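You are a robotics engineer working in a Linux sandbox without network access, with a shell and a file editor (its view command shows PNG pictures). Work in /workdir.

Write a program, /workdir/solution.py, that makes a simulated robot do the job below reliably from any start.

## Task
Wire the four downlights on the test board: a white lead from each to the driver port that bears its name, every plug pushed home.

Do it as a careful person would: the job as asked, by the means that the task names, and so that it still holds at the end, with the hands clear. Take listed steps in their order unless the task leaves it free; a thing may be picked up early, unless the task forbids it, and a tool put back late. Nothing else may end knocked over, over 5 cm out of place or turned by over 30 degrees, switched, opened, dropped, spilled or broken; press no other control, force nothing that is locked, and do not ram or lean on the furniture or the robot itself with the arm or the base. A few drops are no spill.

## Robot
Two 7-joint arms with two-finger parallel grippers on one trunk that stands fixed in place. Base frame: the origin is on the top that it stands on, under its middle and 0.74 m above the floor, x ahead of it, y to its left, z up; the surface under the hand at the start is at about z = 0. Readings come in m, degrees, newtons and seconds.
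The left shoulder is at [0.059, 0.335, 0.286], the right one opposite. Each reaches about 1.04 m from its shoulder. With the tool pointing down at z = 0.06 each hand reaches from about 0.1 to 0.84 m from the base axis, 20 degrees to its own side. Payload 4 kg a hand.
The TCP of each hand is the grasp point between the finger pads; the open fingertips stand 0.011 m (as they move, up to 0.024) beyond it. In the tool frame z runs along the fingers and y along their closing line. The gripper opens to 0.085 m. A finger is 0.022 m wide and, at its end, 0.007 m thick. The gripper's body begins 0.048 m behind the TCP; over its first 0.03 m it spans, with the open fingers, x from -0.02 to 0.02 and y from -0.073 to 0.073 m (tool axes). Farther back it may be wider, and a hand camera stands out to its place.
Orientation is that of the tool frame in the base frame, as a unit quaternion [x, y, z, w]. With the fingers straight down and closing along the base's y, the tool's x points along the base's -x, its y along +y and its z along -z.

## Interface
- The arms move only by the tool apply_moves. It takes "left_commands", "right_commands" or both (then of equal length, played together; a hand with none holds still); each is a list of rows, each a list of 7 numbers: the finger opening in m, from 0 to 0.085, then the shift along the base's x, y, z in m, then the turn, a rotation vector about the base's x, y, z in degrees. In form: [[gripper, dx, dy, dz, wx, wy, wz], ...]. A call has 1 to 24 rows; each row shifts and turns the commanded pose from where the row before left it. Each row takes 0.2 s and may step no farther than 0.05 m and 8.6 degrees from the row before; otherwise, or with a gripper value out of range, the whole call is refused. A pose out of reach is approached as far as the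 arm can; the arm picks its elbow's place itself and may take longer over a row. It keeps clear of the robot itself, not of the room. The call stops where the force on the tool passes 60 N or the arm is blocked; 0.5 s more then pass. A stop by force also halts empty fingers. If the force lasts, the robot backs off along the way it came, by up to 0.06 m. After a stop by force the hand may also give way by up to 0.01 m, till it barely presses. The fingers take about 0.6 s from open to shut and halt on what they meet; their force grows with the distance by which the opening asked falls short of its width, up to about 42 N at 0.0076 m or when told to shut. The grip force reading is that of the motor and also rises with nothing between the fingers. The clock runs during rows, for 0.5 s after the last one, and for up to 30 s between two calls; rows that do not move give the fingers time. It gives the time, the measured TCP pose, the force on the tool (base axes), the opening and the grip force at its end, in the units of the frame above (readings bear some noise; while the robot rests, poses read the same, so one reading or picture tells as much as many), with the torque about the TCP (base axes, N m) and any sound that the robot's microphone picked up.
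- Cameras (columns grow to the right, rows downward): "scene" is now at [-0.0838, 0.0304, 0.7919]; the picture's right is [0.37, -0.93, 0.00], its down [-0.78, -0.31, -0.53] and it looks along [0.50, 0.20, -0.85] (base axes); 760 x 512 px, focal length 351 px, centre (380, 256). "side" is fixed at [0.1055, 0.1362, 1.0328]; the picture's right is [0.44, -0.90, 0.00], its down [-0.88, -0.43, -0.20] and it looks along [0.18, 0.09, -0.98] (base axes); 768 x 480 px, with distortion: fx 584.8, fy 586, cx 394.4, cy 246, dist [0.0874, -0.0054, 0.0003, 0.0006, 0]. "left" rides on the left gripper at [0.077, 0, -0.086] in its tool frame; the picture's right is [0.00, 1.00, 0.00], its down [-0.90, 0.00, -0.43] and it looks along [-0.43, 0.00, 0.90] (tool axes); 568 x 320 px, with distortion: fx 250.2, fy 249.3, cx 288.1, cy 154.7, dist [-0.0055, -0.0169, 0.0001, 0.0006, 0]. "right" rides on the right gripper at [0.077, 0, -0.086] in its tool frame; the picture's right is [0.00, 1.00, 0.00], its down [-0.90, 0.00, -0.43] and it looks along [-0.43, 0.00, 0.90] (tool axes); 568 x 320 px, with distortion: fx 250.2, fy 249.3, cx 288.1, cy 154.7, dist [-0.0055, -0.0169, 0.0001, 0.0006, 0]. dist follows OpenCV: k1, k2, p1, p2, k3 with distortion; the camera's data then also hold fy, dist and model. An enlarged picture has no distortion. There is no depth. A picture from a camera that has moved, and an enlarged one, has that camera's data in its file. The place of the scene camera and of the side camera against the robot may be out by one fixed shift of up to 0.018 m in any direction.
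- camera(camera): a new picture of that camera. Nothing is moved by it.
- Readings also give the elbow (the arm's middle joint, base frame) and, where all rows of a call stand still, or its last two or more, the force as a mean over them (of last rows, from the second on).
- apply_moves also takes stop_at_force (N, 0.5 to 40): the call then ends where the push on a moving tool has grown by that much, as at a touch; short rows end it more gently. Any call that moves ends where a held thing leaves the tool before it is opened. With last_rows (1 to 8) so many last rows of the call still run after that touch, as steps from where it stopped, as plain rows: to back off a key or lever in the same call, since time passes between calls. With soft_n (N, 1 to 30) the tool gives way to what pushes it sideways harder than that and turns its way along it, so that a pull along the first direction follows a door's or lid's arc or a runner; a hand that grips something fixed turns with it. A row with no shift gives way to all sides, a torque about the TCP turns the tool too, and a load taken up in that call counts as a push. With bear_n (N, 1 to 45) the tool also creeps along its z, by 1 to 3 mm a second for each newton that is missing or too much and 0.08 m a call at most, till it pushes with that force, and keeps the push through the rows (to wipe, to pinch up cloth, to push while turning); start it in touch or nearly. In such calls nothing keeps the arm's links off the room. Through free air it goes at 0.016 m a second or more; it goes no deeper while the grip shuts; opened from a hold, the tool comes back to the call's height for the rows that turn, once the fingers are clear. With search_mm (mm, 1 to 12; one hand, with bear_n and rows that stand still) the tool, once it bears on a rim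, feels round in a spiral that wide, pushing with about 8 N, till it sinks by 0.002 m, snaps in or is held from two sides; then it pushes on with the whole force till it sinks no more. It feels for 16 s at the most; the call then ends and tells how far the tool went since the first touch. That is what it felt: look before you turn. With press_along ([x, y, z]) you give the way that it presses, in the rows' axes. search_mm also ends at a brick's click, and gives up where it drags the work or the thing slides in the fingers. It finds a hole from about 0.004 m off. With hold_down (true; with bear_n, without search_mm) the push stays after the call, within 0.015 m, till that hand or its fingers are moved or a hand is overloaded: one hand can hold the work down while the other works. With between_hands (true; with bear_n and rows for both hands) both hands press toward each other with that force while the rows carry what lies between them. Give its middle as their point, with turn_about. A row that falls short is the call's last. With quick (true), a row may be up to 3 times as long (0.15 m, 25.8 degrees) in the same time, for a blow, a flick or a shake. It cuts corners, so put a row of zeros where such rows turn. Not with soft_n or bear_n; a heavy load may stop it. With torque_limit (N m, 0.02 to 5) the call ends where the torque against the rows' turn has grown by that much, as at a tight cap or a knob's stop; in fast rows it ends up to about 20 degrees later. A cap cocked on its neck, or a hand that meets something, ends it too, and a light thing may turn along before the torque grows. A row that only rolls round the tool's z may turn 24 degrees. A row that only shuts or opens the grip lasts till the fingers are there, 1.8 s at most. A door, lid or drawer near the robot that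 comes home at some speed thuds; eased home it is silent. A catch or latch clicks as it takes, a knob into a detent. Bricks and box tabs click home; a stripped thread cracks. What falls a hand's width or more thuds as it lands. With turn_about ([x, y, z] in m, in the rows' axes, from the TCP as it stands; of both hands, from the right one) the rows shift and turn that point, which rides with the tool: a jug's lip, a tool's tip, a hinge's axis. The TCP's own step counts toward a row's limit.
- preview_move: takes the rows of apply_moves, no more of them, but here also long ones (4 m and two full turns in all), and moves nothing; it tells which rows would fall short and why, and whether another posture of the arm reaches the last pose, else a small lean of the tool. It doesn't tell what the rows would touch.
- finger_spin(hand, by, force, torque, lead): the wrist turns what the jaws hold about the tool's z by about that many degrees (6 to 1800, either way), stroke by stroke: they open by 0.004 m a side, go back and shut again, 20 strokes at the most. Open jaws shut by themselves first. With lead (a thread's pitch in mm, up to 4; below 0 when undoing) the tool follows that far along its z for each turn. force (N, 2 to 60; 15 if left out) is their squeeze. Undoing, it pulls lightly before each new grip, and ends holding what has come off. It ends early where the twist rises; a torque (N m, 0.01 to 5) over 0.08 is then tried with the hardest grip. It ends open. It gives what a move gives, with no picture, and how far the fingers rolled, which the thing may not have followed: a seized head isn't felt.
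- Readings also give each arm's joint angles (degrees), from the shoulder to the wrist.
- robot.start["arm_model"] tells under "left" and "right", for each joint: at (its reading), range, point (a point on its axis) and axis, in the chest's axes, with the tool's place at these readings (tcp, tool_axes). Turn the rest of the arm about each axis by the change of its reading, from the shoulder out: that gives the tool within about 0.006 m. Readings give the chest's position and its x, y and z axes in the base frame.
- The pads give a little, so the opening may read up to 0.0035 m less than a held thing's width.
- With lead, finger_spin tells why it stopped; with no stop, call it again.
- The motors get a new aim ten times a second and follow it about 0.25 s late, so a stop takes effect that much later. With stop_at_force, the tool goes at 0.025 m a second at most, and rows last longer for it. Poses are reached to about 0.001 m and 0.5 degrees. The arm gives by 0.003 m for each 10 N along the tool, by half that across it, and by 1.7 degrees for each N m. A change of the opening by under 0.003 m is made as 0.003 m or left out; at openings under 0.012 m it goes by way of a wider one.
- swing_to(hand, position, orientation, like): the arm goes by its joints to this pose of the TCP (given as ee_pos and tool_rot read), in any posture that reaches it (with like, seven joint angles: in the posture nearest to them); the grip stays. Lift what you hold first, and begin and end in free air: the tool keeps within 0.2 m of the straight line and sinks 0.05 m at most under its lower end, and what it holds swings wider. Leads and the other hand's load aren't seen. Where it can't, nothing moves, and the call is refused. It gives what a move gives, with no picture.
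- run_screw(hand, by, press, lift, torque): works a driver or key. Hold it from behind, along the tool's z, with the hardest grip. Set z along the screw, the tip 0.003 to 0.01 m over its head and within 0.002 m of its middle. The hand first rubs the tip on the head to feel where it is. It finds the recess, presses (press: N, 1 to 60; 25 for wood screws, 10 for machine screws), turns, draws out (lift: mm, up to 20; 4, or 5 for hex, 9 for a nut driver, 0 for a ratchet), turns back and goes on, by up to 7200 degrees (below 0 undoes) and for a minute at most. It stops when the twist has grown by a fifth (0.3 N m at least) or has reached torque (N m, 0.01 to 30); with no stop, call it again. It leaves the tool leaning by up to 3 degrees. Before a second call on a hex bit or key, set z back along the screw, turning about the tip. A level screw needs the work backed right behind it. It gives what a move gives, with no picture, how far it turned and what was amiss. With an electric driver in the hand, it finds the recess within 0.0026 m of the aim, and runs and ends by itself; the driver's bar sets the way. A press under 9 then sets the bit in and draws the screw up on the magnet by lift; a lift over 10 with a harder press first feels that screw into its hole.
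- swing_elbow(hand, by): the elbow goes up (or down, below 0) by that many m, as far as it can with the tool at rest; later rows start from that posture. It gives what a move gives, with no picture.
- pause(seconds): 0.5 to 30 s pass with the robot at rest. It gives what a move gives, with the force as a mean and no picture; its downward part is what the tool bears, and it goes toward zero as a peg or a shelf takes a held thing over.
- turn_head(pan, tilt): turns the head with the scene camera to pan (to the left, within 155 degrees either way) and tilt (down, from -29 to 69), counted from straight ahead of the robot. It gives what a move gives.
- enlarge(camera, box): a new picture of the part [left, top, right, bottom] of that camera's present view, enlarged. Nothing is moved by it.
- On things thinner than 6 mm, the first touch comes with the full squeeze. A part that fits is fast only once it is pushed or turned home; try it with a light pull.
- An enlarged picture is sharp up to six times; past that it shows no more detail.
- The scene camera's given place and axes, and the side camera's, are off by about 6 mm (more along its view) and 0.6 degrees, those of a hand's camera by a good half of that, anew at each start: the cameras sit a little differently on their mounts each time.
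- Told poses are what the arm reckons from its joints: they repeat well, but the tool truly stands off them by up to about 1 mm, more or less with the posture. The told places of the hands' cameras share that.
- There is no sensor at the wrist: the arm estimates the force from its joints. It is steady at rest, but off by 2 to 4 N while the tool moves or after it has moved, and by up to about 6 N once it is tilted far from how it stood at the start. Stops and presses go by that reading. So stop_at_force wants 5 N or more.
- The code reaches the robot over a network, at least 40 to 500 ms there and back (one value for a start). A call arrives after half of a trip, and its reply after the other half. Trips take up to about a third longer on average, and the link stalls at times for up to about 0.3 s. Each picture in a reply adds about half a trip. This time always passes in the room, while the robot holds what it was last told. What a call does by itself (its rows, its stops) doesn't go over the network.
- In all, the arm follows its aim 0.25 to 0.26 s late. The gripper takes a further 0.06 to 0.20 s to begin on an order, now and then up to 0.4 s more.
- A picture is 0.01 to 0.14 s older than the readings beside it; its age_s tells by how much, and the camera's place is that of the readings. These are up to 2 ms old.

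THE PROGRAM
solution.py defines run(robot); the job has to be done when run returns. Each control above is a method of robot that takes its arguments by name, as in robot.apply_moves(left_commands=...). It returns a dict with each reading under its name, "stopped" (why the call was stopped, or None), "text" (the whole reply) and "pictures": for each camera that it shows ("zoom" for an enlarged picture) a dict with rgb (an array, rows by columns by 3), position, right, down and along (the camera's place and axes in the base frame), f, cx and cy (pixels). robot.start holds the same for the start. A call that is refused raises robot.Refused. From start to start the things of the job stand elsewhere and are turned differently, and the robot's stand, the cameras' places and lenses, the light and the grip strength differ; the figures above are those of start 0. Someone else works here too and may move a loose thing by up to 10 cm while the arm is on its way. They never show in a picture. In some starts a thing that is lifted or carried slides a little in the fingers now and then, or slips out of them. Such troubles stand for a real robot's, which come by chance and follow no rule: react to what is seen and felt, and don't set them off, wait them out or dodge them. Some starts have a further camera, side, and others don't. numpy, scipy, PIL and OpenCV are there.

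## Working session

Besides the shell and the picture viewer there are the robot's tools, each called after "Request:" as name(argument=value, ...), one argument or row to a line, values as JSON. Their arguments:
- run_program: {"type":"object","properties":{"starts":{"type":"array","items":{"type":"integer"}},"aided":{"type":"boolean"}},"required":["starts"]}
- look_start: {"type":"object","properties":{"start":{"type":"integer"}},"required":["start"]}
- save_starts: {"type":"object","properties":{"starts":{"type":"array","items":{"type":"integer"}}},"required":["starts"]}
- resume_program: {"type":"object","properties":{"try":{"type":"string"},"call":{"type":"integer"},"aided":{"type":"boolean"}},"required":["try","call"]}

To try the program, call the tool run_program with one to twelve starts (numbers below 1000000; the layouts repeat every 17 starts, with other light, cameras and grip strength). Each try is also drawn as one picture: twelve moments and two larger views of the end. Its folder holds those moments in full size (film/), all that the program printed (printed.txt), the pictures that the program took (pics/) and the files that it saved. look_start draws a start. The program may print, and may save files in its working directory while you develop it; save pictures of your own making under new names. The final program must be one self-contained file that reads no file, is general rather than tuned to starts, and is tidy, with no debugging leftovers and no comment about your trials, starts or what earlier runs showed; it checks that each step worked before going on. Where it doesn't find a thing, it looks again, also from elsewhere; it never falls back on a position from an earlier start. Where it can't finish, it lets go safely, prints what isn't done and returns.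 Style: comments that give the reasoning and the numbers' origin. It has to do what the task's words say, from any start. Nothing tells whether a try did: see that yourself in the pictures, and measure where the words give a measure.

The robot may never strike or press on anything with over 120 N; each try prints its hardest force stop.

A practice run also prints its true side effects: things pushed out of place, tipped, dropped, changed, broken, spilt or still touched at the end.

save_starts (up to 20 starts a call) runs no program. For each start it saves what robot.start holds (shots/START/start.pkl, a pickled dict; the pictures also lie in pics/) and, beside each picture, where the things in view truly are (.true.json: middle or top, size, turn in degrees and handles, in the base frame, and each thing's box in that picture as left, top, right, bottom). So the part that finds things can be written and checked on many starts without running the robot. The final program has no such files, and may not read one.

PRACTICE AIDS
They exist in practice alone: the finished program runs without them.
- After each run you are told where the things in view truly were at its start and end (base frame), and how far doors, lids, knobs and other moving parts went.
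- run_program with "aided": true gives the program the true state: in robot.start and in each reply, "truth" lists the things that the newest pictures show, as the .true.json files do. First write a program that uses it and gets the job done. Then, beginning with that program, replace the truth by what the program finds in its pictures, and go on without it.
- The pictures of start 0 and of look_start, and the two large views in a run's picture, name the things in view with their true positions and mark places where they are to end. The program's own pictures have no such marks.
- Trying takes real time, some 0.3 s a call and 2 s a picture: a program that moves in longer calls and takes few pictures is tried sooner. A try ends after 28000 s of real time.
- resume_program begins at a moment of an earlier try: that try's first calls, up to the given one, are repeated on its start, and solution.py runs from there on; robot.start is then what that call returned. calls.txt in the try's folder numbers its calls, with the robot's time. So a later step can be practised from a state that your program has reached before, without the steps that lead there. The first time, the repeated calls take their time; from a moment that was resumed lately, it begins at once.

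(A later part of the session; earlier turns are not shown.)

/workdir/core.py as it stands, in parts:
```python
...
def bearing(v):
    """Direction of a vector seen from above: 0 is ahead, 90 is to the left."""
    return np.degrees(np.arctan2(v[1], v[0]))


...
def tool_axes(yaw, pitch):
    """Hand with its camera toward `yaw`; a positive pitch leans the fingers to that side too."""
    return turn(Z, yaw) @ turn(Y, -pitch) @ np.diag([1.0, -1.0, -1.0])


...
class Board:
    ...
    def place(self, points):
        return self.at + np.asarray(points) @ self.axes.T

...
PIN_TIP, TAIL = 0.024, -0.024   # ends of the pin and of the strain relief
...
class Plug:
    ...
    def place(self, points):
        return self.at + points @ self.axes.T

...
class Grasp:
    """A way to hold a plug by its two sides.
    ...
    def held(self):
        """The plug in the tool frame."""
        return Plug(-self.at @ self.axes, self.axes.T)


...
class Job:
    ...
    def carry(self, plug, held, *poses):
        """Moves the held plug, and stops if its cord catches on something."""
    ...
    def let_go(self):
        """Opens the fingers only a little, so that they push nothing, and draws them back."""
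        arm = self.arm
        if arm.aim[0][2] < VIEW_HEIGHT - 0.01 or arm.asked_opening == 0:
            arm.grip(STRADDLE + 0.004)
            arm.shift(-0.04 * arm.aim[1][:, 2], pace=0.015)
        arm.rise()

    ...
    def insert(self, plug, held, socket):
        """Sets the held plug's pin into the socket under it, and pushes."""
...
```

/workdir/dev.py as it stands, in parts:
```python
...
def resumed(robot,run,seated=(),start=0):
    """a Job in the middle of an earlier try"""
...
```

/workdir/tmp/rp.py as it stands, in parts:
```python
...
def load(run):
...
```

Request:
run_program(
  starts=[38,39,40,41,42,43,44,45,46,47,48,49],
  aided=true,
)

```text
start 38: the program ran to its end; ended at 961 s after 641 calls; force stops 0; side effects: none; picture: runs/011_start38/film.png
truly, at the start (base frame, m): light lead middle [0.418, 0.263, 0.003]; lead plug middle [0.41, 0.008, 0.007], turned 87.0 degrees; lead plug middle [0.424, 0.519, 0.007], turned -59.0 degrees; light lead middle [0.401, 0.172, 0.003]; lead plug middle [0.42, -0.082, 0.007], turned -59.0 degrees; lead plug middle [0.368, 0.425, 0.007], turned 98.0 degrees; light lead middle [0.363, 0.257, 0.003]; lead plug middle [0.342, 0.002, 0.007], turned -54.0 degrees; lead plug middle [0.383, 0.511, 0.007], turned 153.0 degrees; light lead middle [0.306, 0.156, 0.003]; lead plug middle [0.293, -0.099, 0.007], turned 58.0 degrees; lead plug middle [0.319, 0.412, 0.007], turned 132.0 degrees
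truly, at the end (base frame, m): light lead middle [0.243, 0.387, 0.066]; lead plug middle [0.213, 0.237, 0.059], turned 179.0 degrees; lead plug middle [0.23, 0.55, 0.055], turned 0.0 degrees; light lead middle [0.229, 0.149, 0.088]; lead plug middle [0.23, -0.03, 0.055], turned 178.0 degrees; lead plug middle [0.213, 0.283, 0.058], turned 1.0 degrees; light lead middle [0.249, 0.298, 0.052]; lead plug middle [0.213, 0.191, 0.059], turned 179.0 degrees; lead plug middle [0.23, 0.43, 0.055], turned 1.0 degrees; light lead middle [0.143, 0.212, 0.117]; lead plug middle [0.23, 0.09, 0.055], turned 180.0 degrees; lead plug middle [0.213, 0.329, 0.058], turned -1.0 degrees; drain trap middle [0.305, -0.405, 0.029], turned 0.0 degrees
the plug slipped out of the fingers
the hand was stopped as it leant over
All four lights are wired.

start 39: the program ran to its end; ended at 1400 s after 763 calls; force stops 0; side effects: none; picture: runs/011_start39/film.png
truly, at the start (base frame, m): light lead middle [0.417, 0.301, 0.003]; lead plug middle [0.409, 0.045, 0.007], turned 39.0 degrees; lead plug middle [0.425, 0.557, 0.007], turned 75.0 degrees; light lead middle [0.34, 0.166, 0.003]; lead plug middle [0.368, -0.087, 0.007], turned -47.0 degrees; lead plug middle [0.302, 0.419, 0.007], turned 113.0 degrees; light lead middle [0.362, 0.256, 0.003]; lead plug middle [0.346, 0.0, 0.007], turned 85.0 degrees; lead plug middle [0.364, 0.512, 0.007], turned -171.0 degrees; light lead middle [0.321, 0.347, 0.003]; lead plug middle [0.303, 0.091, 0.007], turned -81.0 degrees; lead plug middle [0.338, 0.602, 0.007], turned -102.0 degrees
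truly, at the end (base frame, m): light lead middle [0.16, 0.389, 0.119]; lead plug middle [0.214, 0.237, 0.059], turned 179.0 degrees; lead plug middle [0.23, 0.55, 0.055], turned -1.0 degrees; light lead middle [0.236, 0.212, 0.053]; lead plug middle [0.23, 0.09, 0.055], turned 179.0 degrees; lead plug middle [0.213, 0.329, 0.059], turned 2.0 degrees; light lead middle [0.242, 0.146, 0.061]; lead plug middle [0.23, -0.03, 0.054], turned 179.0 degrees; lead plug middle [0.214, 0.283, 0.059], turned -2.0 degrees; light lead middle [0.238, 0.264, 0.054]; lead plug middle [0.214, 0.191, 0.059], turned 179.0 degrees; lead plug middle [0.23, 0.43, 0.054], turned 1.0 degrees; drain trap middle [0.305, -0.405, 0.029], turned 0.0 degrees
the fingers shut to 0.0000, not to the plug's width
there is no room to take the plug
the fingers came down on something
the fingers came down on something
the fingers shut to 0.0027, not to the plug's width
the fingers shut to 0.0027, not to the plug's width
All four lights are wired.

start 40: the program ran to its end; ended at 900 s after 493 calls; force stops 0; side effects: none; picture: runs/011_start40/film.png
truly, at the start (base frame, m): light lead middle [0.411, 0.34, 0.003]; lead plug middle [0.423, 0.085, 0.007], turned 29.0 degrees; lead plug middle [0.399, 0.596, 0.007], turned 32.0 degrees; light lead middle [0.397, 0.155, 0.003]; lead plug middle [0.414, -0.1, 0.007], turned -16.0 degrees; lead plug middle [0.364, 0.408, 0.007], turned 105.0 degrees; light lead middle [0.372, 0.266, 0.003]; lead plug middle [0.352, 0.011, 0.007], turned -28.0 degrees; lead plug middle [0.39, 0.52, 0.007], turned -110.0 degrees; light lead middle [0.322, 0.232, 0.003]; lead plug middle [0.318, -0.024, 0.007], turned 60.0 degrees; lead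 plug middle [0.325, 0.487, 0.007], turned 135.0 degrees
truly, at the end (base frame, m): light lead middle [0.411, 0.34, 0.003]; lead plug middle [0.423, 0.085, 0.007], turned -178.0 degrees; lead plug middle [0.399, 0.596, 0.007], turned 24.0 degrees; light lead middle [0.374, 0.344, 0.003]; lead plug middle [0.394, 0.089, 0.007], turned 38.0 degrees; lead plug middle [0.363, 0.6, 0.007], turned 127.0 degrees; light lead middle [0.299, 0.278, 0.045]; lead plug middle [0.41, 0.095, 0.007], turned 164.0 degrees; lead plug middle [0.23, 0.43, 0.055], turned 1.0 degrees; light lead middle [0.147, 0.185, 0.12]; lead plug middle [0.23, 0.09, 0.054], turned 179.0 degrees; lead plug middle [0.213, 0.329, 0.059], turned 0.0 degrees; electrical tape roll middle [-0.11, 0.06, 0.01], turned 90.0 degrees; drain trap middle [0.305, -0.405, 0.029], turned 0.0 degrees
the plug slipped out of the fingers
the arm can't get there (it found no way there; nothing moved)
Not finished: the arm can't get there (it found no way there; nothing moved). 3 of 8 plugs are in.

start 41: the program ran to its end; ended at 884 s after 528 calls; force stops 0; side effects: light lead3 is still touched; picture: runs/011_start41/film.png
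truly, at the start (base frame, m): light lead middle [0.425, 0.212, 0.003]; lead plug middle [0.433, -0.044, 0.007], turned 43.0 degrees; lead plug middle [0.417, 0.468, 0.007], turned 78.0 degrees; light lead middle [0.378, 0.151, 0.003]; lead plug middle [0.379, -0.105, 0.007], turned 22.0 degrees; lead plug middle [0.378, 0.407, 0.007], turned 150.0 degrees; light lead middle [0.305, 0.353, 0.003]; lead plug middle [0.328, 0.099, 0.007], turned 61.0 degrees; lead plug middle [0.279, 0.607, 0.007], turned 150.0 degrees; light lead middle [0.302, 0.293, 0.003]; lead plug middle [0.315, 0.038, 0.007], turned 24.0 degrees; lead plug middle [0.3, 0.548, 0.007], turned -122.0 degrees
truly, at the end (base frame, m): light lead middle [0.17, 0.141, 0.135]; lead plug middle [0.23, -0.03, 0.055], turned 179.0 degrees; lead plug middle [0.213, 0.283, 0.058], turned 1.0 degrees; light lead middle [0.22, 0.377, 0.092]; lead plug middle [0.213, 0.237, 0.059], turned 180.0 degrees; lead plug middle [0.23, 0.55, 0.055], turned 1.0 degrees; light lead middle [0.156, 0.287, 0.14]; lead plug middle [0.213, 0.191, 0.059], turned -179.0 degrees; lead plug middle [0.23, 0.43, 0.055], turned -1.0 degrees; light lead middle [0.144, 0.214, 0.12]; lead plug middle [0.23, 0.09, 0.054], turned -177.0 degrees; lead plug middle [0.213, 0.329, 0.059], turned 1.0 degrees; drain trap middle [0.305, -0.405, 0.029], turned 0.0 degrees
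All four lights are wired.

start 42: the program ran to its end; ended at 1151 s after 619 calls; force stops 0; side effects: light lead4 is still touched; picture: runs/011_start42/film.png
truly, at the start (base frame, m): light lead middle [0.439, 0.326, 0.003]; lead plug middle [0.442, 0.07, 0.007], turned 42.0 degrees; lead plug middle [0.435, 0.582, 0.007], turned 77.0 degrees; light lead middle [0.362, 0.133, 0.003]; lead plug middle [0.338, -0.121, 0.007], turned -16.0 degrees; lead plug middle [0.385, 0.388, 0.007], turned 144.0 degrees; light lead middle [0.35, 0.277, 0.004]; lead plug middle [0.403, 0.03, 0.007], turned 162.0 degrees; lead plug middle [0.348, 0.529, 0.007], turned 4.0 degrees; light lead middle [0.331, 0.21, 0.003]; lead plug middle [0.368, -0.043, 0.007], turned 99.0 degrees; lead plug middle [0.297, 0.463, 0.007], turned 164.0 degrees
truly, at the end (base frame, m): light lead middle [0.219, 0.377, 0.086]; lead plug middle [0.213, 0.237, 0.058], turned -180.0 degrees; lead plug middle [0.23, 0.55, 0.055], turned 2.0 degrees; light lead middle [0.219, 0.145, 0.091]; lead plug middle [0.231, -0.03, 0.055], turned 179.0 degrees; lead plug middle [0.214, 0.283, 0.059], turned 1.0 degrees; light lead middle [0.17, 0.233, 0.093]; lead plug middle [0.23, 0.09, 0.055], turned 179.0 degrees; lead plug middle [0.213, 0.329, 0.059], turned 0.0 degrees; light lead middle [0.163, 0.35, 0.124]; lead plug middle [0.212, 0.191, 0.059], turned -177.0 degrees; lead plug middle [0.23, 0.43, 0.054], turned -87.0 degrees; drain trap middle [0.305, -0.405, 0.029], turned 0.0 degrees
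the plug doesn't stand in its socket
All four lights are wired.

start 43: the program ran to its end; ended at 1487 s after 1104 calls; force stops 0; side effects: none; picture: runs/011_start43/film.png
truly, at the start (base frame, m): light lead middle [0.308, 0.15, 0.003]; lead plug middle [0.324, -0.104, 0.007], turned 104.0 degrees; lead plug middle [0.32, 0.402, 0.007], turned 136.0 degrees; light lead middle [0.392, 0.164, 0.003]; lead plug middle [0.408, -0.091, 0.007], turned 25.0 degrees; lead plug middle [0.376, 0.419, 0.007], turned 153.0 degrees; light lead middle [0.285, 0.368, 0.003]; lead plug middle [0.282, 0.113, 0.007], turned 24.0 degrees; lead plug middle [0.291, 0.624, 0.007], turned 128.0 degrees; light lead middle [0.327, 0.301, 0.003]; lead plug middle [0.288, 0.049, 0.007], turned 76.0 degrees; lead plug middle [0.346, 0.556, 0.007], turned -171.0 degrees
truly, at the end (base frame, m): light lead middle [0.248, 0.292, 0.061]; lead plug middle [0.214, 0.191, 0.059], turned 179.0 degrees; lead plug middle [0.23, 0.43, 0.055], turned -1.0 degrees; light lead middle [0.165, 0.136, 0.129]; lead plug middle [0.231, -0.03, 0.055], turned 179.0 degrees; lead plug middle [0.214, 0.283, 0.059], turned -1.0 degrees; light lead middle [0.252, 0.372, 0.057]; lead plug middle [0.278, 0.142, 0.007], turned 165.0 degrees; lead plug middle [0.231, 0.55, 0.055], turned 0.0 degrees; light lead middle [0.144, 0.218, 0.116]; lead plug middle [0.23, 0.09, 0.055], turned 179.0 degrees; lead plug middle [0.213, 0.329, 0.059], turned 0.0 degrees; drain trap middle [0.305, -0.405, 0.029], turned 0.0 degrees; electrical tape roll middle [-0.11, 0.06, 0.01], turned 90.0 degrees
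there is no room to take the plug
there is no room to take the plug
there is no room to take the plug
the fingers shut to 0.0000, not to the plug's width
there is no room to take the plug
there is no room to take the plug
there is no room to take the plug
there is no room to take the plug
there is no room to take the plug
there is no room to take the plug
there is no room to take the plug
there is no room to take the plug
there is no room to take the plug
there is no room to take the plug
there is no room to take the plug
there is no room to take the plug
there is no room to take the plug
there is no room to take the plug
there is no room to take the plug
there is no room to take the plug
there is no room to take the plug
there is no room to take the plug
there is no room to take the plug
there is no room to take the plug
there is no room to take the plug
there is no room to take the plug
there is no room to take the plug
there is no room to take the plug
there is no room to take the plug
there is no room to take the plug
there is no room to take the plug
there is no room to take the plug
there is no room to take the plug
there is no room to take the plug
there is no room to take the plug
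Not finished: too many steps have failed. 7 of 8 plugs are in.

start 44: the program ran to its end; ended at 926 s after 535 calls; force stops 0; side effects: light lead4 is still touched; picture: runs/011_start44/film.png
truly, at the start (base frame, m): light lead middle [0.406, 0.356, 0.003]; lead plug middle [0.413, 0.101, 0.007], turned 36.0 degrees; lead plug middle [0.398, 0.612, 0.007], turned 60.0 degrees; light lead middle [0.348, 0.101, 0.003]; lead plug middle [0.308, -0.151, 0.007], turned -79.0 degrees; lead plug middle [0.386, 0.354, 0.007], turned -45.0 degrees; light lead middle [0.373, 0.358, 0.003]; lead plug middle [0.378, 0.104, 0.007], turned 169.0 degrees; lead plug middle [0.365, 0.613, 0.007], turned 132.0 degrees; light lead middle [0.328, 0.21, 0.003]; lead plug middle [0.346, -0.044, 0.007], turned 102.0 degrees; lead plug middle [0.326, 0.466, 0.007], turned -164.0 degrees
truly, at the end (base frame, m): light lead middle [0.223, 0.377, 0.089]; lead plug middle [0.213, 0.237, 0.059], turned -180.0 degrees; lead plug middle [0.23, 0.55, 0.055], turned 0.0 degrees; light lead middle [0.239, 0.129, 0.074]; lead plug middle [0.231, -0.03, 0.055], turned 178.0 degrees; lead plug middle [0.213, 0.283, 0.059], turned 0.0 degrees; light lead middle [0.25, 0.233, 0.057]; lead plug middle [0.23, 0.09, 0.055], turned 179.0 degrees; lead plug middle [0.213, 0.329, 0.059], turned 1.0 degrees; light lead middle [0.165, 0.342, 0.137]; lead plug middle [0.213, 0.191, 0.058], turned -179.0 degrees; lead plug middle [0.23, 0.43, 0.054], turned -2.0 degrees; drain trap middle [0.305, -0.405, 0.029], turned 0.0 degrees
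All four lights are wired.

start 45: the program ran to its end; ended at 919 s after 600 calls; force stops 0; side effects: none; picture: runs/011_start45/film.png
truly, at the start (base frame, m): light lead middle [0.423, 0.29, 0.003]; lead plug middle [0.416, 0.035, 0.007], turned 40.0 degrees; lead plug middle [0.429, 0.546, 0.007], turned 75.0 degrees; light lead middle [0.3, 0.161, 0.004]; lead plug middle [0.32, -0.093, 0.007], turned 22.0 degrees; lead plug middle [0.283, 0.414, 0.007], turned 97.0 degrees; light lead middle [0.296, 0.332, 0.003]; lead plug middle [0.277, 0.078, 0.007], turned 87.0 degrees; lead plug middle [0.317, 0.586, 0.007], turned -6.0 degrees; light lead middle [0.298, 0.234, 0.004]; lead plug middle [0.29, -0.02, 0.007], turned 167.0 degrees; lead plug middle [0.324, 0.488, 0.009], turned -5.0 degrees
truly, at the end (base frame, m): light lead middle [0.226, 0.378, 0.089]; lead plug middle [0.214, 0.237, 0.059], turned 180.0 degrees; lead plug middle [0.231, 0.55, 0.055], turned 0.0 degrees; light lead middle [0.219, 0.143, 0.089]; lead plug middle [0.23, -0.03, 0.055], turned 178.0 degrees; lead plug middle [0.214, 0.283, 0.059], turned 0.0 degrees; light lead middle [0.246, 0.282, 0.065]; lead plug middle [0.213, 0.191, 0.059], turned 178.0 degrees; lead plug middle [0.23, 0.43, 0.055], turned 4.0 degrees; light lead middle [0.256, 0.204, 0.044]; lead plug middle [0.23, 0.09, 0.055], turned 179.0 degrees; lead plug middle [0.213, 0.328, 0.059], turned 2.0 degrees; drain trap middle [0.305, -0.405, 0.029], turned 0.0 degrees
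there is no room to take the plug
there is no room to take the plug
there is no room to take the plug
All four lights are wired.

start 46: the program ran to its end; ended at 1457 s after 834 calls; force stops 0; side effects: light lead4 is still touched; picture: runs/011_start46/film.png
truly, at the start (base frame, m): light lead middle [0.408, 0.406, 0.003]; lead plug middle [0.416, 0.15, 0.007], turned 43.0 degrees; lead plug middle [0.399, 0.662, 0.007], turned 78.0 degrees; light lead middle [0.345, 0.171, 0.003]; lead plug middle [0.319, -0.084, 0.007], turned 45.0 degrees; lead plug middle [0.374, 0.425, 0.007], turned 107.0 degrees; light lead middle [0.307, 0.404, 0.013]; lead plug middle [0.227, 0.173, 0.051], turned -126.0 degrees; lead plug middle [0.314, 0.655, 0.007], turned -34.0 degrees; light lead middle [0.324, 0.211, 0.003]; lead plug middle [0.373, -0.038, 0.007], turned 128.0 degrees; lead plug middle [0.293, 0.464, 0.007], turned 102.0 degrees
truly, at the end (base frame, m): light lead middle [0.216, 0.408, 0.104]; lead plug middle [0.213, 0.237, 0.059], turned 179.0 degrees; lead plug middle [0.23, 0.55, 0.055], turned 2.0 degrees; light lead middle [0.244, 0.244, 0.06]; lead plug middle [0.23, 0.09, 0.055], turned 178.0 degrees; lead plug middle [0.213, 0.329, 0.059], turned 2.0 degrees; light lead middle [0.195, 0.118, 0.077]; lead plug middle [0.23, -0.03, 0.055], turned 178.0 degrees; lead plug middle [0.214, 0.283, 0.059], turned 1.0 degrees; light lead middle [0.155, 0.286, 0.136]; lead plug middle [0.213, 0.191, 0.058], turned -179.0 degrees; lead plug middle [0.23, 0.43, 0.055], turned -3.0 degrees; drain trap middle [0.305, -0.405, 0.029], turned 0.0 degrees
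the fingers shut to 0.0053, not to the plug's width
the hand was stopped as it leant over
All four lights are wired.

start 47: the program ran to its end; ended at 859 s after 540 calls; force stops 0; side effects: none; picture: runs/011_start47/film.png
truly, at the start (base frame, m): light lead middle [0.418, 0.392, 0.003]; lead plug middle [0.424, 0.136, 0.007], turned 43.0 degrees; lead plug middle [0.411, 0.648, 0.007], turned 78.0 degrees; light lead middle [0.395, 0.168, 0.003]; lead plug middle [0.411, -0.087, 0.007], turned 25.0 degrees; lead plug middle [0.378, 0.423, 0.007], turned 153.0 degrees; light lead middle [0.338, 0.277, 0.004]; lead plug middle [0.333, 0.022, 0.007], turned 87.0 degrees; lead plug middle [0.334, 0.532, 0.007], turned 113.0 degrees; light lead middle [0.328, 0.213, 0.003]; lead plug middle [0.348, -0.041, 0.007], turned 115.0 degrees; lead plug middle [0.314, 0.467, 0.007], turned 119.0 degrees
truly, at the end (base frame, m): light lead middle [0.221, 0.376, 0.088]; lead plug middle [0.213, 0.237, 0.059], turned 179.0 degrees; lead plug middle [0.23, 0.55, 0.055], turned 1.0 degrees; light lead middle [0.218, 0.142, 0.095]; lead plug middle [0.231, -0.03, 0.055], turned 179.0 degrees; lead plug middle [0.214, 0.283, 0.059], turned -1.0 degrees; light lead middle [0.243, 0.236, 0.062]; lead plug middle [0.23, 0.09, 0.054], turned -179.0 degrees; lead plug middle [0.213, 0.329, 0.059], turned 2.0 degrees; light lead middle [0.247, 0.318, 0.051]; lead plug middle [0.213, 0.191, 0.059], turned 179.0 degrees; lead plug middle [0.23, 0.43, 0.055], turned 1.0 degrees; drain trap middle [0.305, -0.405, 0.029], turned 0.0 degrees
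All four lights are wired.

start 48: the program ran to its end; ended at 861 s after 538 calls; force stops 0; side effects: none; picture: runs/011_start48/film.png
truly, at the start (base frame, m): light lead middle [0.431, 0.336, 0.003]; lead plug middle [0.43, 0.08, 0.007], turned 41.0 degrees; lead plug middle [0.432, 0.592, 0.007], turned 76.0 degrees; light lead middle [0.359, 0.154, 0.003]; lead plug middle [0.321, -0.099, 0.007], turned 23.0 degrees; lead plug middle [0.401, 0.405, 0.007], turned -98.0 degrees; light lead middle [0.295, 0.372, 0.007]; lead plug middle [0.359, 0.129, 0.007], turned 103.0 degrees; lead plug middle [0.286, 0.622, 0.007], turned -41.0 degrees; light lead middle [0.317, 0.332, 0.003]; lead plug middle [0.306, 0.082, 0.007], turned 174.0 degrees; lead plug middle [0.324, 0.579, 0.007], turned 57.0 degrees
truly, at the end (base frame, m): light lead middle [0.217, 0.376, 0.1]; lead plug middle [0.214, 0.237, 0.059], turned -180.0 degrees; lead plug middle [0.231, 0.55, 0.055], turned 2.0 degrees; light lead middle [0.219, 0.144, 0.09]; lead plug middle [0.23, -0.03, 0.055], turned 179.0 degrees; lead plug middle [0.214, 0.283, 0.059], turned 1.0 degrees; light lead middle [0.194, 0.249, 0.078]; lead plug middle [0.23, 0.09, 0.055], turned 179.0 degrees; lead plug middle [0.214, 0.329, 0.061], turned 1.0 degrees; light lead middle [0.249, 0.297, 0.059]; lead plug middle [0.213, 0.191, 0.059], turned 180.0 degrees; lead plug middle [0.23, 0.43, 0.055], turned 2.0 degrees; drain trap middle [0.305, -0.405, 0.029], turned 0.0 degrees
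All four lights are wired.

start 49: the program ran to its end; ended at 1063 s after 839 calls; force stops 0; side effects: none; picture: runs/011_start49/film.png
truly, at the start (base frame, m): light lead middle [0.305, 0.402, 0.003]; lead plug middle [0.321, 0.147, 0.007], turned 65.0 degrees; lead plug middle [0.289, 0.657, 0.007], turned 86.0 degrees; light lead middle [0.393, 0.131, 0.003]; lead plug middle [0.401, -0.124, 0.007], turned 23.0 degrees; lead plug middle [0.386, 0.387, 0.007], turned 151.0 degrees; light lead middle [0.351, 0.271, 0.003]; lead plug middle [0.352, 0.015, 0.007], turned 12.0 degrees; lead plug middle [0.349, 0.527, 0.007], turned 172.0 degrees; light lead middle [0.335, 0.197, 0.003]; lead plug middle [0.339, -0.059, 0.007], turned -46.0 degrees; lead plug middle [0.33, 0.453, 0.007], turned -170.0 degrees
truly, at the end (base frame, m): light lead middle [0.324, 0.353, 0.003]; lead plug middle [0.347, 0.098, 0.007], turned -78.0 degrees; lead plug middle [0.292, 0.606, 0.007], turned -95.0 degrees; light lead middle [0.374, 0.4, 0.003]; lead plug middle [0.39, 0.145, 0.007], turned 168.0 degrees; lead plug middle [0.354, 0.655, 0.007], turned -33.0 degrees; light lead middle [0.38, 0.401, 0.003]; lead plug middle [0.36, 0.146, 0.007], turned 14.0 degrees; lead plug middle [0.393, 0.656, 0.007], turned -142.0 degrees; light lead middle [0.307, 0.227, 0.033]; lead plug middle [0.374, -0.013, 0.007], turned -177.0 degrees; lead plug middle [0.23, 0.429, 0.055], turned 1.0 degrees; drain trap middle [0.305, -0.405, 0.029], turned 0.0 degrees
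the fingers shut to 0.0000, not to the plug's width
the hand was stopped with the plug in it
no plug has room to be pulled
no plug has room to be pulled
no plug has room to be pulled
no plug has room to be pulled
no plug has room to be pulled
no plug has room to be pulled
no plug has room to be pulled
no plug has room to be pulled
no plug has room to be pulled
no plug has room to be pulled
no plug has room to be pulled
no plug has room to be pulled
no plug has room to be pulled
no plug has room to be pulled
no plug has room to be pulled
no plug has room to be pulled
no plug has room to be pulled
no plug has room to be pulled
no plug has room to be pulled
no plug has room to be pulled
no plug has room to be pulled
no plug has room to be pulled
no plug has room to be pulled
no plug has room to be pulled
no plug has room to be pulled
no plug has room to be pulled
no plug has room to be pulled
no plug has room to be pulled
no plug has room to be pulled
no plug has room to be pulled
no plug has room to be pulled
no plug has room to be pulled
no plug has room to be pulled
no plug has room to be pulled
no plug has room to be pulled
no plug has room to be pulled
no plug has room to be pulled
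no plug has room to be pulled
no plug has room to be pulled
Not finished: too many steps have failed. 1 of 8 plugs are in.
```

```bash
cd /workdir; for k in 40 43 49; do echo == $k; python lg.py 011_start$k | head -16 | cut -c1-520; done; for k in 41 42 44 46 47; do grep '^      #' runs/011_start$k/log.txt | tail -1 | cut -c1-150; done
```

```text
== 40
 |S45 *[?]0.414,-0.101 h-85 *[?]0.318,-0.025 h-91 *[?]0.351,0.010 h-94 *[?]0.422,0.084 h-87 *[?]0.364,0.407 h107 *[?]0.325,0.487 h89 *[?]0.390,0.520 h92 *[?]0.399,0.596 h93
TUG mv (0.318,-0.025 h-91) (0.343,-0.101 h-90) @73 t20 c1 |S17 *[?]0.324,0.409 h90 P[(0, 0.511)]
 PICK IN (0.324,0.409 h90) G(t40 c1 l0 f0.001 u0.0005) 7 @116 snap HAND [-3.6 0. -0.4] true-est [ 1. -0.3 -0.4] tilt 1 @ 122 gap-0.3 |S16 *[0]0.336,-0.071 h-81
 PICK IN (0.335,-0.071 h-81) 1 @156 HAND [0.1 0.2 0.3] true-est [-0.2 0. 0.8] tilt 6 @ 159 snap HAND [-2.9 -0.1 0. ] true-est [ 0.1 -0.2 0.3] tilt 0 @ 162 gap-0.7 |S12
TUG mv (0.352,0.011 h-94) (0.352,-0.061 h-90) @186 t0 c1 |S17 *[?]0.382,0.450 h83 P[(1, 0.512)]
 mv (0.383,0.450 h83) (0.373,0.479 h90) @219 t0 c1 u0.005 LEAN HAND [ 1.6 0.5 -0.7] true-est [ 0.6 -0.6 0.3] tilt 90 @ 231 IN (0.373,0.481 h90) 2 @233 snap HAND [-3.5 0. -0.4] true-est [ 0.9 -0.2 0.1] tilt 0 @ 239 gap-0.7 |S24 *[1]0.363,0.031,0.010 h-70
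 mv (0.363,0.030,0.010 h-70 p11) (0.383,0.099 h-90) @275 t-20 c1 {284 stopped in row 4: FORCE z 0.0323} LEAN HAND [-0.4 0.9 -0.2] true-est [-0.9 0.2 0.1] tilt 90 @ 287 IN (0.383,0.099 h-90) 4 @289 {290 stopped in row 8: the held thing left the tool z 0.0954} <FAILED carry the plug slipped out of the fingers @ 290> |S25 *[?]0.416,-0.039 h-97 *[?]0.410,0.082 h-86 *[?]0.354,0.456 h82
TUG mv (0.354,0.457 h82) (0.363,0.599 h90) @322 t0 c1 x x x x x x x x {410 left hand out of reach, approached as far as the arm can: row 3 (row 3: the arm would meet the robot's body; short by 0.035 m and 3.0 degrees) z 0.2101} <FAILED inspect the arm can't get there (it found no way there; nothing moved) @ 411> x x x x x x x x x {488 left hand out of reach, approached as far as the arm can: row 2 (row 2: joint 1 at 
== 43
 |S45 *[?]0.323,-0.106 h-89 *[?]0.407,-0.093 h-86 *[?]0.288,0.047 h-104 *[?]0.281,0.112 h-90 *[?]0.320,0.402 h79 *[?]0.375,0.418 h94 *[?]0.345,0.556 h86 *[?]0.290,0.624 h89
TUG mv (0.281,0.111 h-91) (0.352,0.044 h-90) @73 <FAILED move_plug there is no room to take the plug @ 73> |S12
TUG mv (0.287,0.047 h-103) (0.352,-0.026 h-90) @89 t20 c1 l-16 |S17 *[?]0.342,0.485 h87 P[(0, 0.511)]
 PICK IN (0.353,-0.027 h-88) 1 @128 snap HAND [-3.8 -0.4 0.4] true-est [-0.6 0.8 0.5] tilt 2 @ 134 gap-0.0 |S12
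 mv (0.341,0.485 h82) (0.343,0.474 h90) @158 t20 c1 LEAN HAND [ 2. 0.3 -1.1] true-est [-1.3 0. 1.1] tilt 90 @ 170 IN (0.343,0.476 h90) 7 @172 snap HAND [-3.4 0. -0.5] true-est [0.8 0.2 0.9] tilt 2 @ 178 gap-0.7 |S12
TUG mv (0.281,0.112 h-90) (0.352,0.044 h-90) @202 <FAILED move_plug there is no room to take the plug @ 202> |S12
TUG mv (0.281,0.111 h-90) (0.352,0.044 h-90) @218 <FAILED move_plug there is no room to take the plug @ 218> |S16
TUG mv (0.320,0.402 h79) (0.343,0.474 h90) @238 t0 c1 |S21 *[?]0.320,-0.038 h-89 P[(1, 0.513)]
 PICK IN (0.342,0.474 h89) 2 @281 snap HAND [-2.1 -0.3 -0.2] true-est [-0.3 0. 3.2] tilt 3 @ 287 gap-0.7 |S16 *[1]0.316,0.027 h-78
 mv (0.316,0.027 h-78) (0.342,0.044 h-90) @315 t-20 c1 LEAN HAND [ 0.7 -0.7 -1.6] true-est [-1. -0. 0.5] tilt 90 @ 327 IN (0.342,0.043 h-90) 4 @329 snap HAND [-3.6 -0.1 -0.1] true-est [-0.1 0.6 0.5] tilt 2 @ 335 gap-0.8 |S16
TUG mv (0.375,0.418 h94) (0.373,0.494 h90) @363 t0 c1 |S21 *[?]0.402,-0.017 h-85 P[(2, 0.512)]
 PICK IN (0.402,-0.017 h-85) 0 @406 snap HAND [-3.7 -0. -0.1] true-est [-0.4 0.8 0.4] tilt 3 @ 412 gap0.6 |S20 *[2]0.352,0.366 h69
 PICK IN (0.352,0.366 h69) 6 @450 snap HAND [-4.8 0. -0.2] true-est [-0.1 0.2 0.6] tilt 2 @ 456 gap-0.2 |S16
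 mv (0.290,0.623 h89) (0.343,0.624 h90) @484 t0 c1 LEAN HAND [ 1.2 -0.7 -0.9] true-est [-0.8 -0.3 1.3] tilt 90 @ 496 IN (0.343,0.625 h90) 3 @498 snap HAND [-0.7 0.4 -0.2] true-est [ 0.3 -0.6 3.9] tilt 3 @ 504 gap-0.6 |S16 *[3]0.277,0.142 h-93
 mv (0.278,0.143 h-93 p15) (0.352,0.164 h-90) @532 t-20 c1 l-8 f0.008 u0.005 <FAILED close_at the fingers shut to 0.0000, not to the plug's width @ 538> |S13
 mv (0.277,0.140 h-97) (0.352,0.164 h-90) @558 <FAILED move_plug there is no room to take the plug @ 558> |S12
== 49
 |S45 *[?]0.400,-0.126 h-88 *[?]0.338,-0.061 h-89 *[?]0.352,0.013 h-90 *[?]0.321,0.145 h-87 *[?]0.386,0.387 h92 *[?]0.330,0.452 h91 *[?]0.349,0.527 h90 *[?]0.290,0.658 h94
TUG mv (0.330,0.453 h91) (0.394,0.524 h90) @73 t0 c1 |S17 *[?]0.338,0.016 h-90 P[(0, 0.511)]
 PICK IN (0.392,0.525 h86) 2 @116 snap gap-1.4 |S16
 mv (0.339,0.024 h-92) (0.373,0.064 h-90) @154 t0 c1 l16 <FAILED close_at the fingers shut to 0.0000, not to the plug's width @ 160> x x x {213 left hand out of reach, approached as far as the arm can: row 14 (row 14: joint 1 at its end (1 is at the shoulder); short by 0.029 m and 1.0 degrees) z 0.21} x x x x x x x x x x x |S95 ONLY 6/7
TUG mv (0.349,0.527 h90) (0.394,0.654 h90) @262 t0 c1 |S21 *[?]0.359,0.145 h-93 P[(1, 0.51)]
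TUG mv (0.386,0.387 h92) (0.354,0.654 h90) @299 t20 c1 l8 |S17 *[?]0.389,0.143 h-86 P[(1, 0.51), (2, 0.512)]
TUG mv (0.321,0.145 h-86) (0.373,0.064 h-90) @336 t0 c1 l8 {343 stopped in row 7: the held thing left the tool z 0.049} <FAILED carry the hand was stopped with the plug in it @ 343> |S25 *[?]0.373,-0.015 h-87 *[?]0.347,0.097 h-89 *[?]0.293,0.607 h97
TUG <FAILED tug no plug has room to be pulled @ 371> |S12
TUG <FAILED tug no plug has room to be pulled @ 383> |S12
TUG <FAILED tug no plug has room to be pulled @ 395> |S12
TUG <FAILED tug no plug has room to be pulled @ 407> |S12
TUG <FAILED tug no plug has room to be pulled @ 419> |S12
TUG <FAILED tug no plug has room to be pulled @ 431> |S12
TUG <FAILED tug no plug has room to be pulled @ 443> |S12
TUG <FAILED tug no plug has room to be pulled @ 455> |S12
TUG <FAILED tug no plug has room to be pulled @ 467> |S12
      # 527 883.3 apply 9  [0.317, 0.33, 0.2103] F [0.2, 0.1, 0.1] o 0.0853 q [-2, 22, -2, 106, 0, 80, -1]
      # 618 1150.5 apply 9  [0.3178, 0.33, 0.2106] F [-0.9, 0.5, 0.1] o 0.0853 q [-26, 26, -36, 105, 10, 81, -14]
      # 534 925.7 apply 9  [0.3168, 0.3316, 0.21] F [-0.3, 2.7, 1.1] o 0.0851 q [2, 22, 3, 106, 0, 80, 1]
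      # 833 1456.2 apply 9  [0.3164, 0.3268, 0.2097] F [1.1, 2.1, 1.4] o 0.0853 q [-1, 22, -2, 106, 0, 80, -1]
      # 539 858.4 apply 9  [0.3137, 0.3264, 0.2101] F [1.7, 0.9, -1.0] o 0.0853 q [-29, 27, -40, 106, 11, 81, -17]
```

```bash
cd /workdir; python - <<'E'
import cv2,numpy as np
ims=[cv2.imread(f'runs/011_start{k}/film.png') for k in (41,42,44,46)]
print([i.shape for i in ims])
out=[cv2.resize(i[600:1000,0:640][60:330,120:520],None,fx=1.6,fy=1.6,interpolation=cv2.INTER_CUBIC) for i in ims]
cv2.imwrite('tmp/m.png',np.vstack([np.hstack(out[:2]),np.hstack(out[2:])]))
E
```

```text
[(1000, 1280, 3), (1000, 1280, 3), (1000, 1280, 3), (1000, 1280, 3)]
```

View /workdir/tmp/m.png

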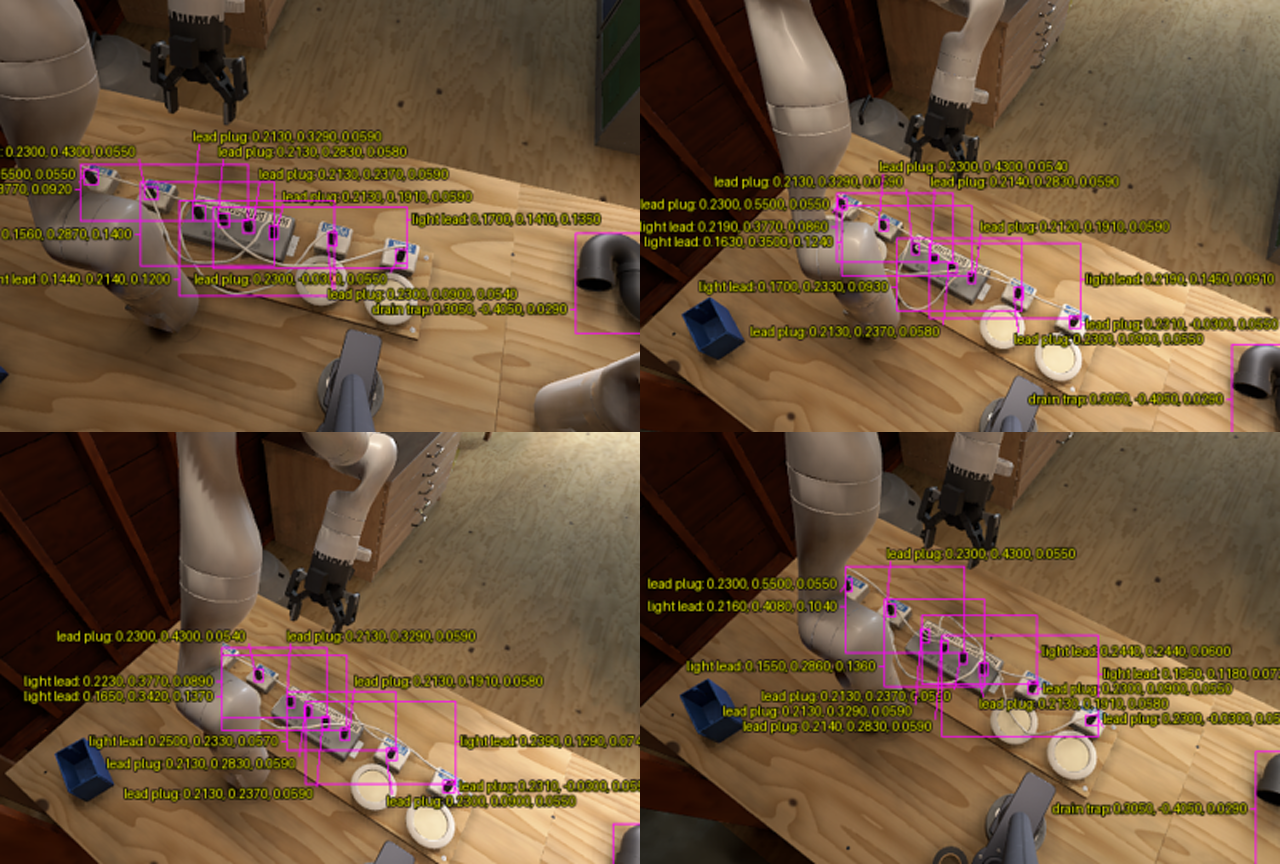

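```bash
cd /workdir; for r in 011_start38 011_start39 011_start41 011_start42 011_start43 011_start44 011_start45 011_start46 011_start47 011_start48 009_start0 009_start1 009_start2; do echo -n "$r: "; grep '^> plug_in' runs/$r/log.txt | sed -E 's/.* h(-?[0-9]+) p.* ([0-9])\] @ ([0-9]+).*/\2(h\1 @\3)/' | tr '\n' ' '; echo; done; cat runs/011_start41/calls.txt | sed -n '120,124p'; python - <<'E'
import pickle
s=pickle.load(open('shots/0/start.pkl','rb'))
print(s['arm_model']['left']['point'],s['arm_model']['left']['axis'])
import json,glob
print(open(glob.glob('shots/0/pics/*scene.true.json')[0]).read()[:700])
E
```

```text
011_start38: 1(h-90 @120) 7(h90 @218) 2(h90 @342) 4(h-93 @386) 3(h89 @459) 5(h-90 @507) 0(h-74 @547) 6(h90 @595) 
011_start39: 1(h-90 @124) 7(h90 @176) 2(h90 @257) 4(h-80 @520) 3(h88 @593) 5(h-90 @641) 0(h-88 @677) 6(h80 @717) 
011_start41: 1(h-89 @112) 7(h90 @160) 2(h90 @237) 4(h-90 @281) 0(h-88 @350) 6(h90 @398) 3(h90 @434) 5(h-90 @482) 
011_start42: 4(h-90 @120) 2(h90 @168) 2(h90 @230) 1(h-84 @310) 7(h90 @358) 3(h91 @427) 5(h-90 @475) 0(h-94 @522) 6(h64 @562) 
011_start43: 1(h-88 @128) 7(h90 @172) 2(h89 @281) 4(h-90 @329) 0(h-85 @406) 6(h69 @450) 3(h90 @498) 
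011_start44: 4(h-90 @116) 2(h90 @175) 1(h-91 @248) 7(h90 @296) 0(h-97 @365) 6(h67 @405) 3(h97 @441) 5(h-90 @489) 
011_start45: 7(h90 @128) 1(h-78 @172) 2(h90 @249) 4(h-90 @297) 0(h-90 @422) 6(h90 @470) 3(h90 @506) 5(h-90 @554) 
011_start46: 2(h90 @333) 4(h-90 @381) 1(h-95 @454) 7(h90 @502) 5(h-88 @575) 3(h90 @661) 0(h-90 @705) 6(h90 @788) 
011_start47: 4(h-90 @124) 2(h90 @180) 1(h-90 @257) 7(h90 @301) 3(h92 @370) 5(h-90 @418) 0(h-84 @454) 6(h68 @494) 
011_start48: 2(h89 @112) 4(h-81 @156) 1(h-88 @229) 7(h90 @277) 0(h-97 @357) 6(h64 @397) 3(h90 @433) 5(h-90 @481) 
009_start0: 1(h-87 @110) 7(h84 @173) 2(h88 @248) 4(h-86 @356) 6(h100 @575) 0(h-42 @617) 5(h-84 @692) 
009_start1: 7(h88 @114) 1(h-98 @181) 4(h-90 @252) 2(h90 @290) 6(h88 @357) 0(h-70 @399) 5(h-96 @433) 3(h76 @500) 
009_start2: 1(h-90 @110) 7(h80 @201) 4(h-89 @297) 2(h98 @475) 6(h90 @550) 0(h-39 @600) 5(h-87 @646) 3(h95 @725) 
120 206.5 s apply_moves
121 207.9 s apply_moves
122 209.8 s apply_moves
123 212.2 s apply_moves
124 212.4 s enlarge
[[0.06, 0.33, -0.1283], [0.0594, 0.3353, 0.0], [0.0695, 0.343, 0.2101], [0.0834, 0.3386, 0.4201], [0.268, 0.4324, 0.3952], [0.3603, 0.4828, 0.3825], [0.3604, 0.4827, 0.2151]] [[0.0, 0.0, -1.0], [-0.1173, 0.9931, 0.0], [0.0516, 0.0061, 0.9986], [-0.4782, 0.878, 0.0194], [0.8708, 0.4769, -0.1191], [-0.4803, 0.8771, 0.0001], [0.0005, 0.0004, -1.0]]
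{"time_s": 0.0, "things": [{"name": "light lead", "centre": [0.401, 0.381, 0.003], "corners": [[0.365, 0.612, 0.006], [0.365, 0.612, 0.006], [0.436, 0.149, 0.006], [0.436, 0.149, 0.006]], "top_z": 0.006, "box": [251, 213, 412, 245]}, {"name": "lead plug", "centre": [0.439, 0.128, 0.007], "size": [0.013, 0.013, 0.048], "yaw": 50.0, "tilt": 90, "foot_top_z": [0.0, 0.013], "box": [412, 242, 430, 249]}, {"name": "lead plug", "centre": [0.362, 0.634, 0.007], "size": [0.013, 0.013, 0.048], "yaw": 85.0, "tilt": 90, "foot_top_z": [0.0, 0.013], "box": [236, 208, 252, 215]}, {"name": "light lead", "centre": [0.335, 0.174, 0.004], "corners": [[0.288, 0.403, 0.008], [0.288, 0.403, 0.008], [0.38, -0.055,
```

```bash
cd /workdir; grep -E '^      # (28[0-9]|29[0-2]) ' runs/011_start41/log.txt | cut -c1-130; cat >> dev.py <<'E'
FR=[]
def observer(robot):
    from scipy.spatial.transform import Rotation
    R=core.tool_axes(90,75)
    robot.swing_to(hand='right',position=[0.27,-0.17,0.14],orientation=Rotation.from_matrix(R).as_quat().tolist())
def snap(robot,name=''):
    import cv2
    im=robot.enlarge(camera='right',box=[184,30,384,142])['pictures']['zoom']['rgb']
    im=cv2.resize(np.ascontiguousarray(im[...,::-1]),(426,240),interpolation=cv2.INTER_AREA); cv2.putText(im,name,(3,14),0,0.5,(0,255,255),1)
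    FR.append(im); f=FR+[im*0]*(-len(FR)%3)
    cv2.imwrite('obs.png',np.vstack([np.hstack(f[i:i+3]) for i in range(0,len(f),3)]))
E
cat > solution.py <<'E'
import sys
sys.path.insert(0,'/workdir')
import dev,core,numpy as np
from core import *
def body(robot):
    job=dev.resumed(robot,'011_start41',[1,7,2],41); arm,scene=job.arm,job.scene; board=scene.board
    arm.asked_opening=0
    dev.observer(robot); dev.snap(robot,'start')
    grasp=Grasp(45); held=grasp.held(); start,start_axes=arm.aim
    plug=Plug(start+start_axes@held.at,start_axes@held.axes); socket=4
    axes = tool_axes(board.yaw, grasp.tilt - 90)
    at = board.sockets[socket] - axes @ held.place(PIN_TIP * X)
    front = np.append((at + 0.10 * board.axes[:, 0])[:2], 0.15)
    upright = (np.append((0.7 * start + 0.3 * front)[:2], 0.11), tool_axes(bearing(plug.pin), -5))
    job.carry(plug,held,(start + 0.03 * Z, start_axes), upright); dev.snap(robot,'upright')
    job.carry(plug,held,((upright[0]+front)/2,tool_axes(-45,-25))); dev.snap(robot,'half')
    job.carry(plug,held,(front,axes)); dev.snap(robot,'front')
    job.carry(plug,held,((front+at+0.06*Z)/2,axes)); dev.snap(robot,'half')
    job.carry(plug,held,(at+0.06*Z,axes)); dev.snap(robot,'over')
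    job.carry(plug,held,(at+0.012*Z,axes))
    job.insert(plug,held,socket); dev.snap(robot,'in')
    job.let_go(); dev.snap(robot,'let go')
    robot.pause(seconds=10); dev.snap(robot,'10 s')
def run(robot): dev.run(robot,body)
E
```

```text
      # 280 462.7 apply 2 {'stop_at_force': 12} [0.343, 0.0567, 0.0253] F [-1.3, 2.4, -0.8] o 0.0169 q [-22, 63, -46, 135, 24, -13
      # 281 464.1 apply 2  [0.343, 0.0567, 0.0253] F [-1.3, 2.4, -0.8] o 0.013 q [-22, 63, -46, 135, 24, -13, 64]
      # 282 472.8 apply 24 {'stop_at_force': 15} [0.3313, 0.1909, 0.15] F [1.2, -1.1, -0.7] o 0.0133 q [16, 44, 0, 92, -11, 89, -1
      # 283 479.6 apply 10 {'stop_at_force': 15} [0.2309, 0.191, 0.0966] F [0.5, -1.3, -0.8] o 0.0133 q [18, 42, -2, 113, -14, 69,
      # 285 481.3 apply 4 {'stop_at_force': 10} [0.2313, 0.1907, 0.0884] F [-0.5, -1.4, -0.5] o 0.0133 q [19, 43, -1, 113, -14, 68
      # 286 486.6 apply 5 {'bear_n': 45, 'press_along': [0, 0, -1], 'search_mm': 5} [0.2346, 0.1909, 0.0698] F [0.5, -0.2, 0.8] o 
      # 288 488.6 apply 5 {'bear_n': 45, 'press_along': [0, 0, -1]} [0.235, 0.191, 0.0689] F [3.3, 1.2, 42.9] o 0.013 q [17, 54, -
      # 289 490.2 apply 2  [0.235, 0.191, 0.0688] F [0.6, -0.3, 0.0] o 0.0248 q [17, 54, -2, 104, -14, 77, -7]
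      # 290 491.7 apply 4  [0.2676, 0.1909, 0.0757] F [-0.8, -0.3, -0.7] o 0.0248 q [16, 54, -1, 99, -13, 81, -8]
      # 291 493.6 apply 6  [0.2673, 0.1911, 0.2512] F [-0.2, -0.8, -0.7] o 0.0248 q [16, 35, -2, 95, -14, 103, -14]
      # 292 496.2 apply 10  [0.2791, 0.2691, 0.2106] F [-0.8, 0.2, 0.5] o 0.0853 q [2, 12, 14, 122, -21, 71, -27]
```

Request:
resume_program(
  try="011_start41",
  call=281,
  aided=true,
)

```text
start 41: the program ran to its end; ended at 516 s after 26 calls; force stops 0; side effects: light lead3 is still touched; picture: runs/012_start41/film.png
truly, at the start (base frame, m): light lead middle [0.425, 0.212, 0.003]; lead plug middle [0.433, -0.044, 0.007], turned 43.0 degrees; lead plug middle [0.417, 0.468, 0.007], turned 78.0 degrees; light lead middle [0.378, 0.151, 0.003]; lead plug middle [0.379, -0.105, 0.007], turned 22.0 degrees; lead plug middle [0.378, 0.407, 0.007], turned 150.0 degrees; light lead middle [0.305, 0.353, 0.003]; lead plug middle [0.328, 0.099, 0.007], turned 61.0 degrees; lead plug middle [0.279, 0.607, 0.007], turned 150.0 degrees; light lead middle [0.302, 0.293, 0.003]; lead plug middle [0.315, 0.038, 0.007], turned 24.0 degrees; lead plug middle [0.3, 0.548, 0.007], turned -122.0 degrees
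truly, at the end (base frame, m): light lead middle [0.425, 0.212, 0.003]; lead plug middle [0.433, -0.044, 0.007], turned 43.0 degrees; lead plug middle [0.417, 0.468, 0.007], turned 78.0 degrees; light lead middle [0.378, 0.151, 0.003]; lead plug middle [0.379, -0.105, 0.007], turned 22.0 degrees; lead plug middle [0.378, 0.407, 0.007], turned 150.0 degrees; light lead middle [0.159, 0.288, 0.141]; lead plug middle [0.214, 0.191, 0.059], turned -180.0 degrees; lead plug middle [0.23, 0.43, 0.055], turned 0.0 degrees; light lead middle [0.145, 0.215, 0.121]; lead plug middle [0.23, 0.09, 0.054], turned -178.0 degrees; lead plug middle [0.214, 0.329, 0.059], turned 1.0 degrees; drain trap middle [0.305, -0.405, 0.029], turned 0.0 degrees
```

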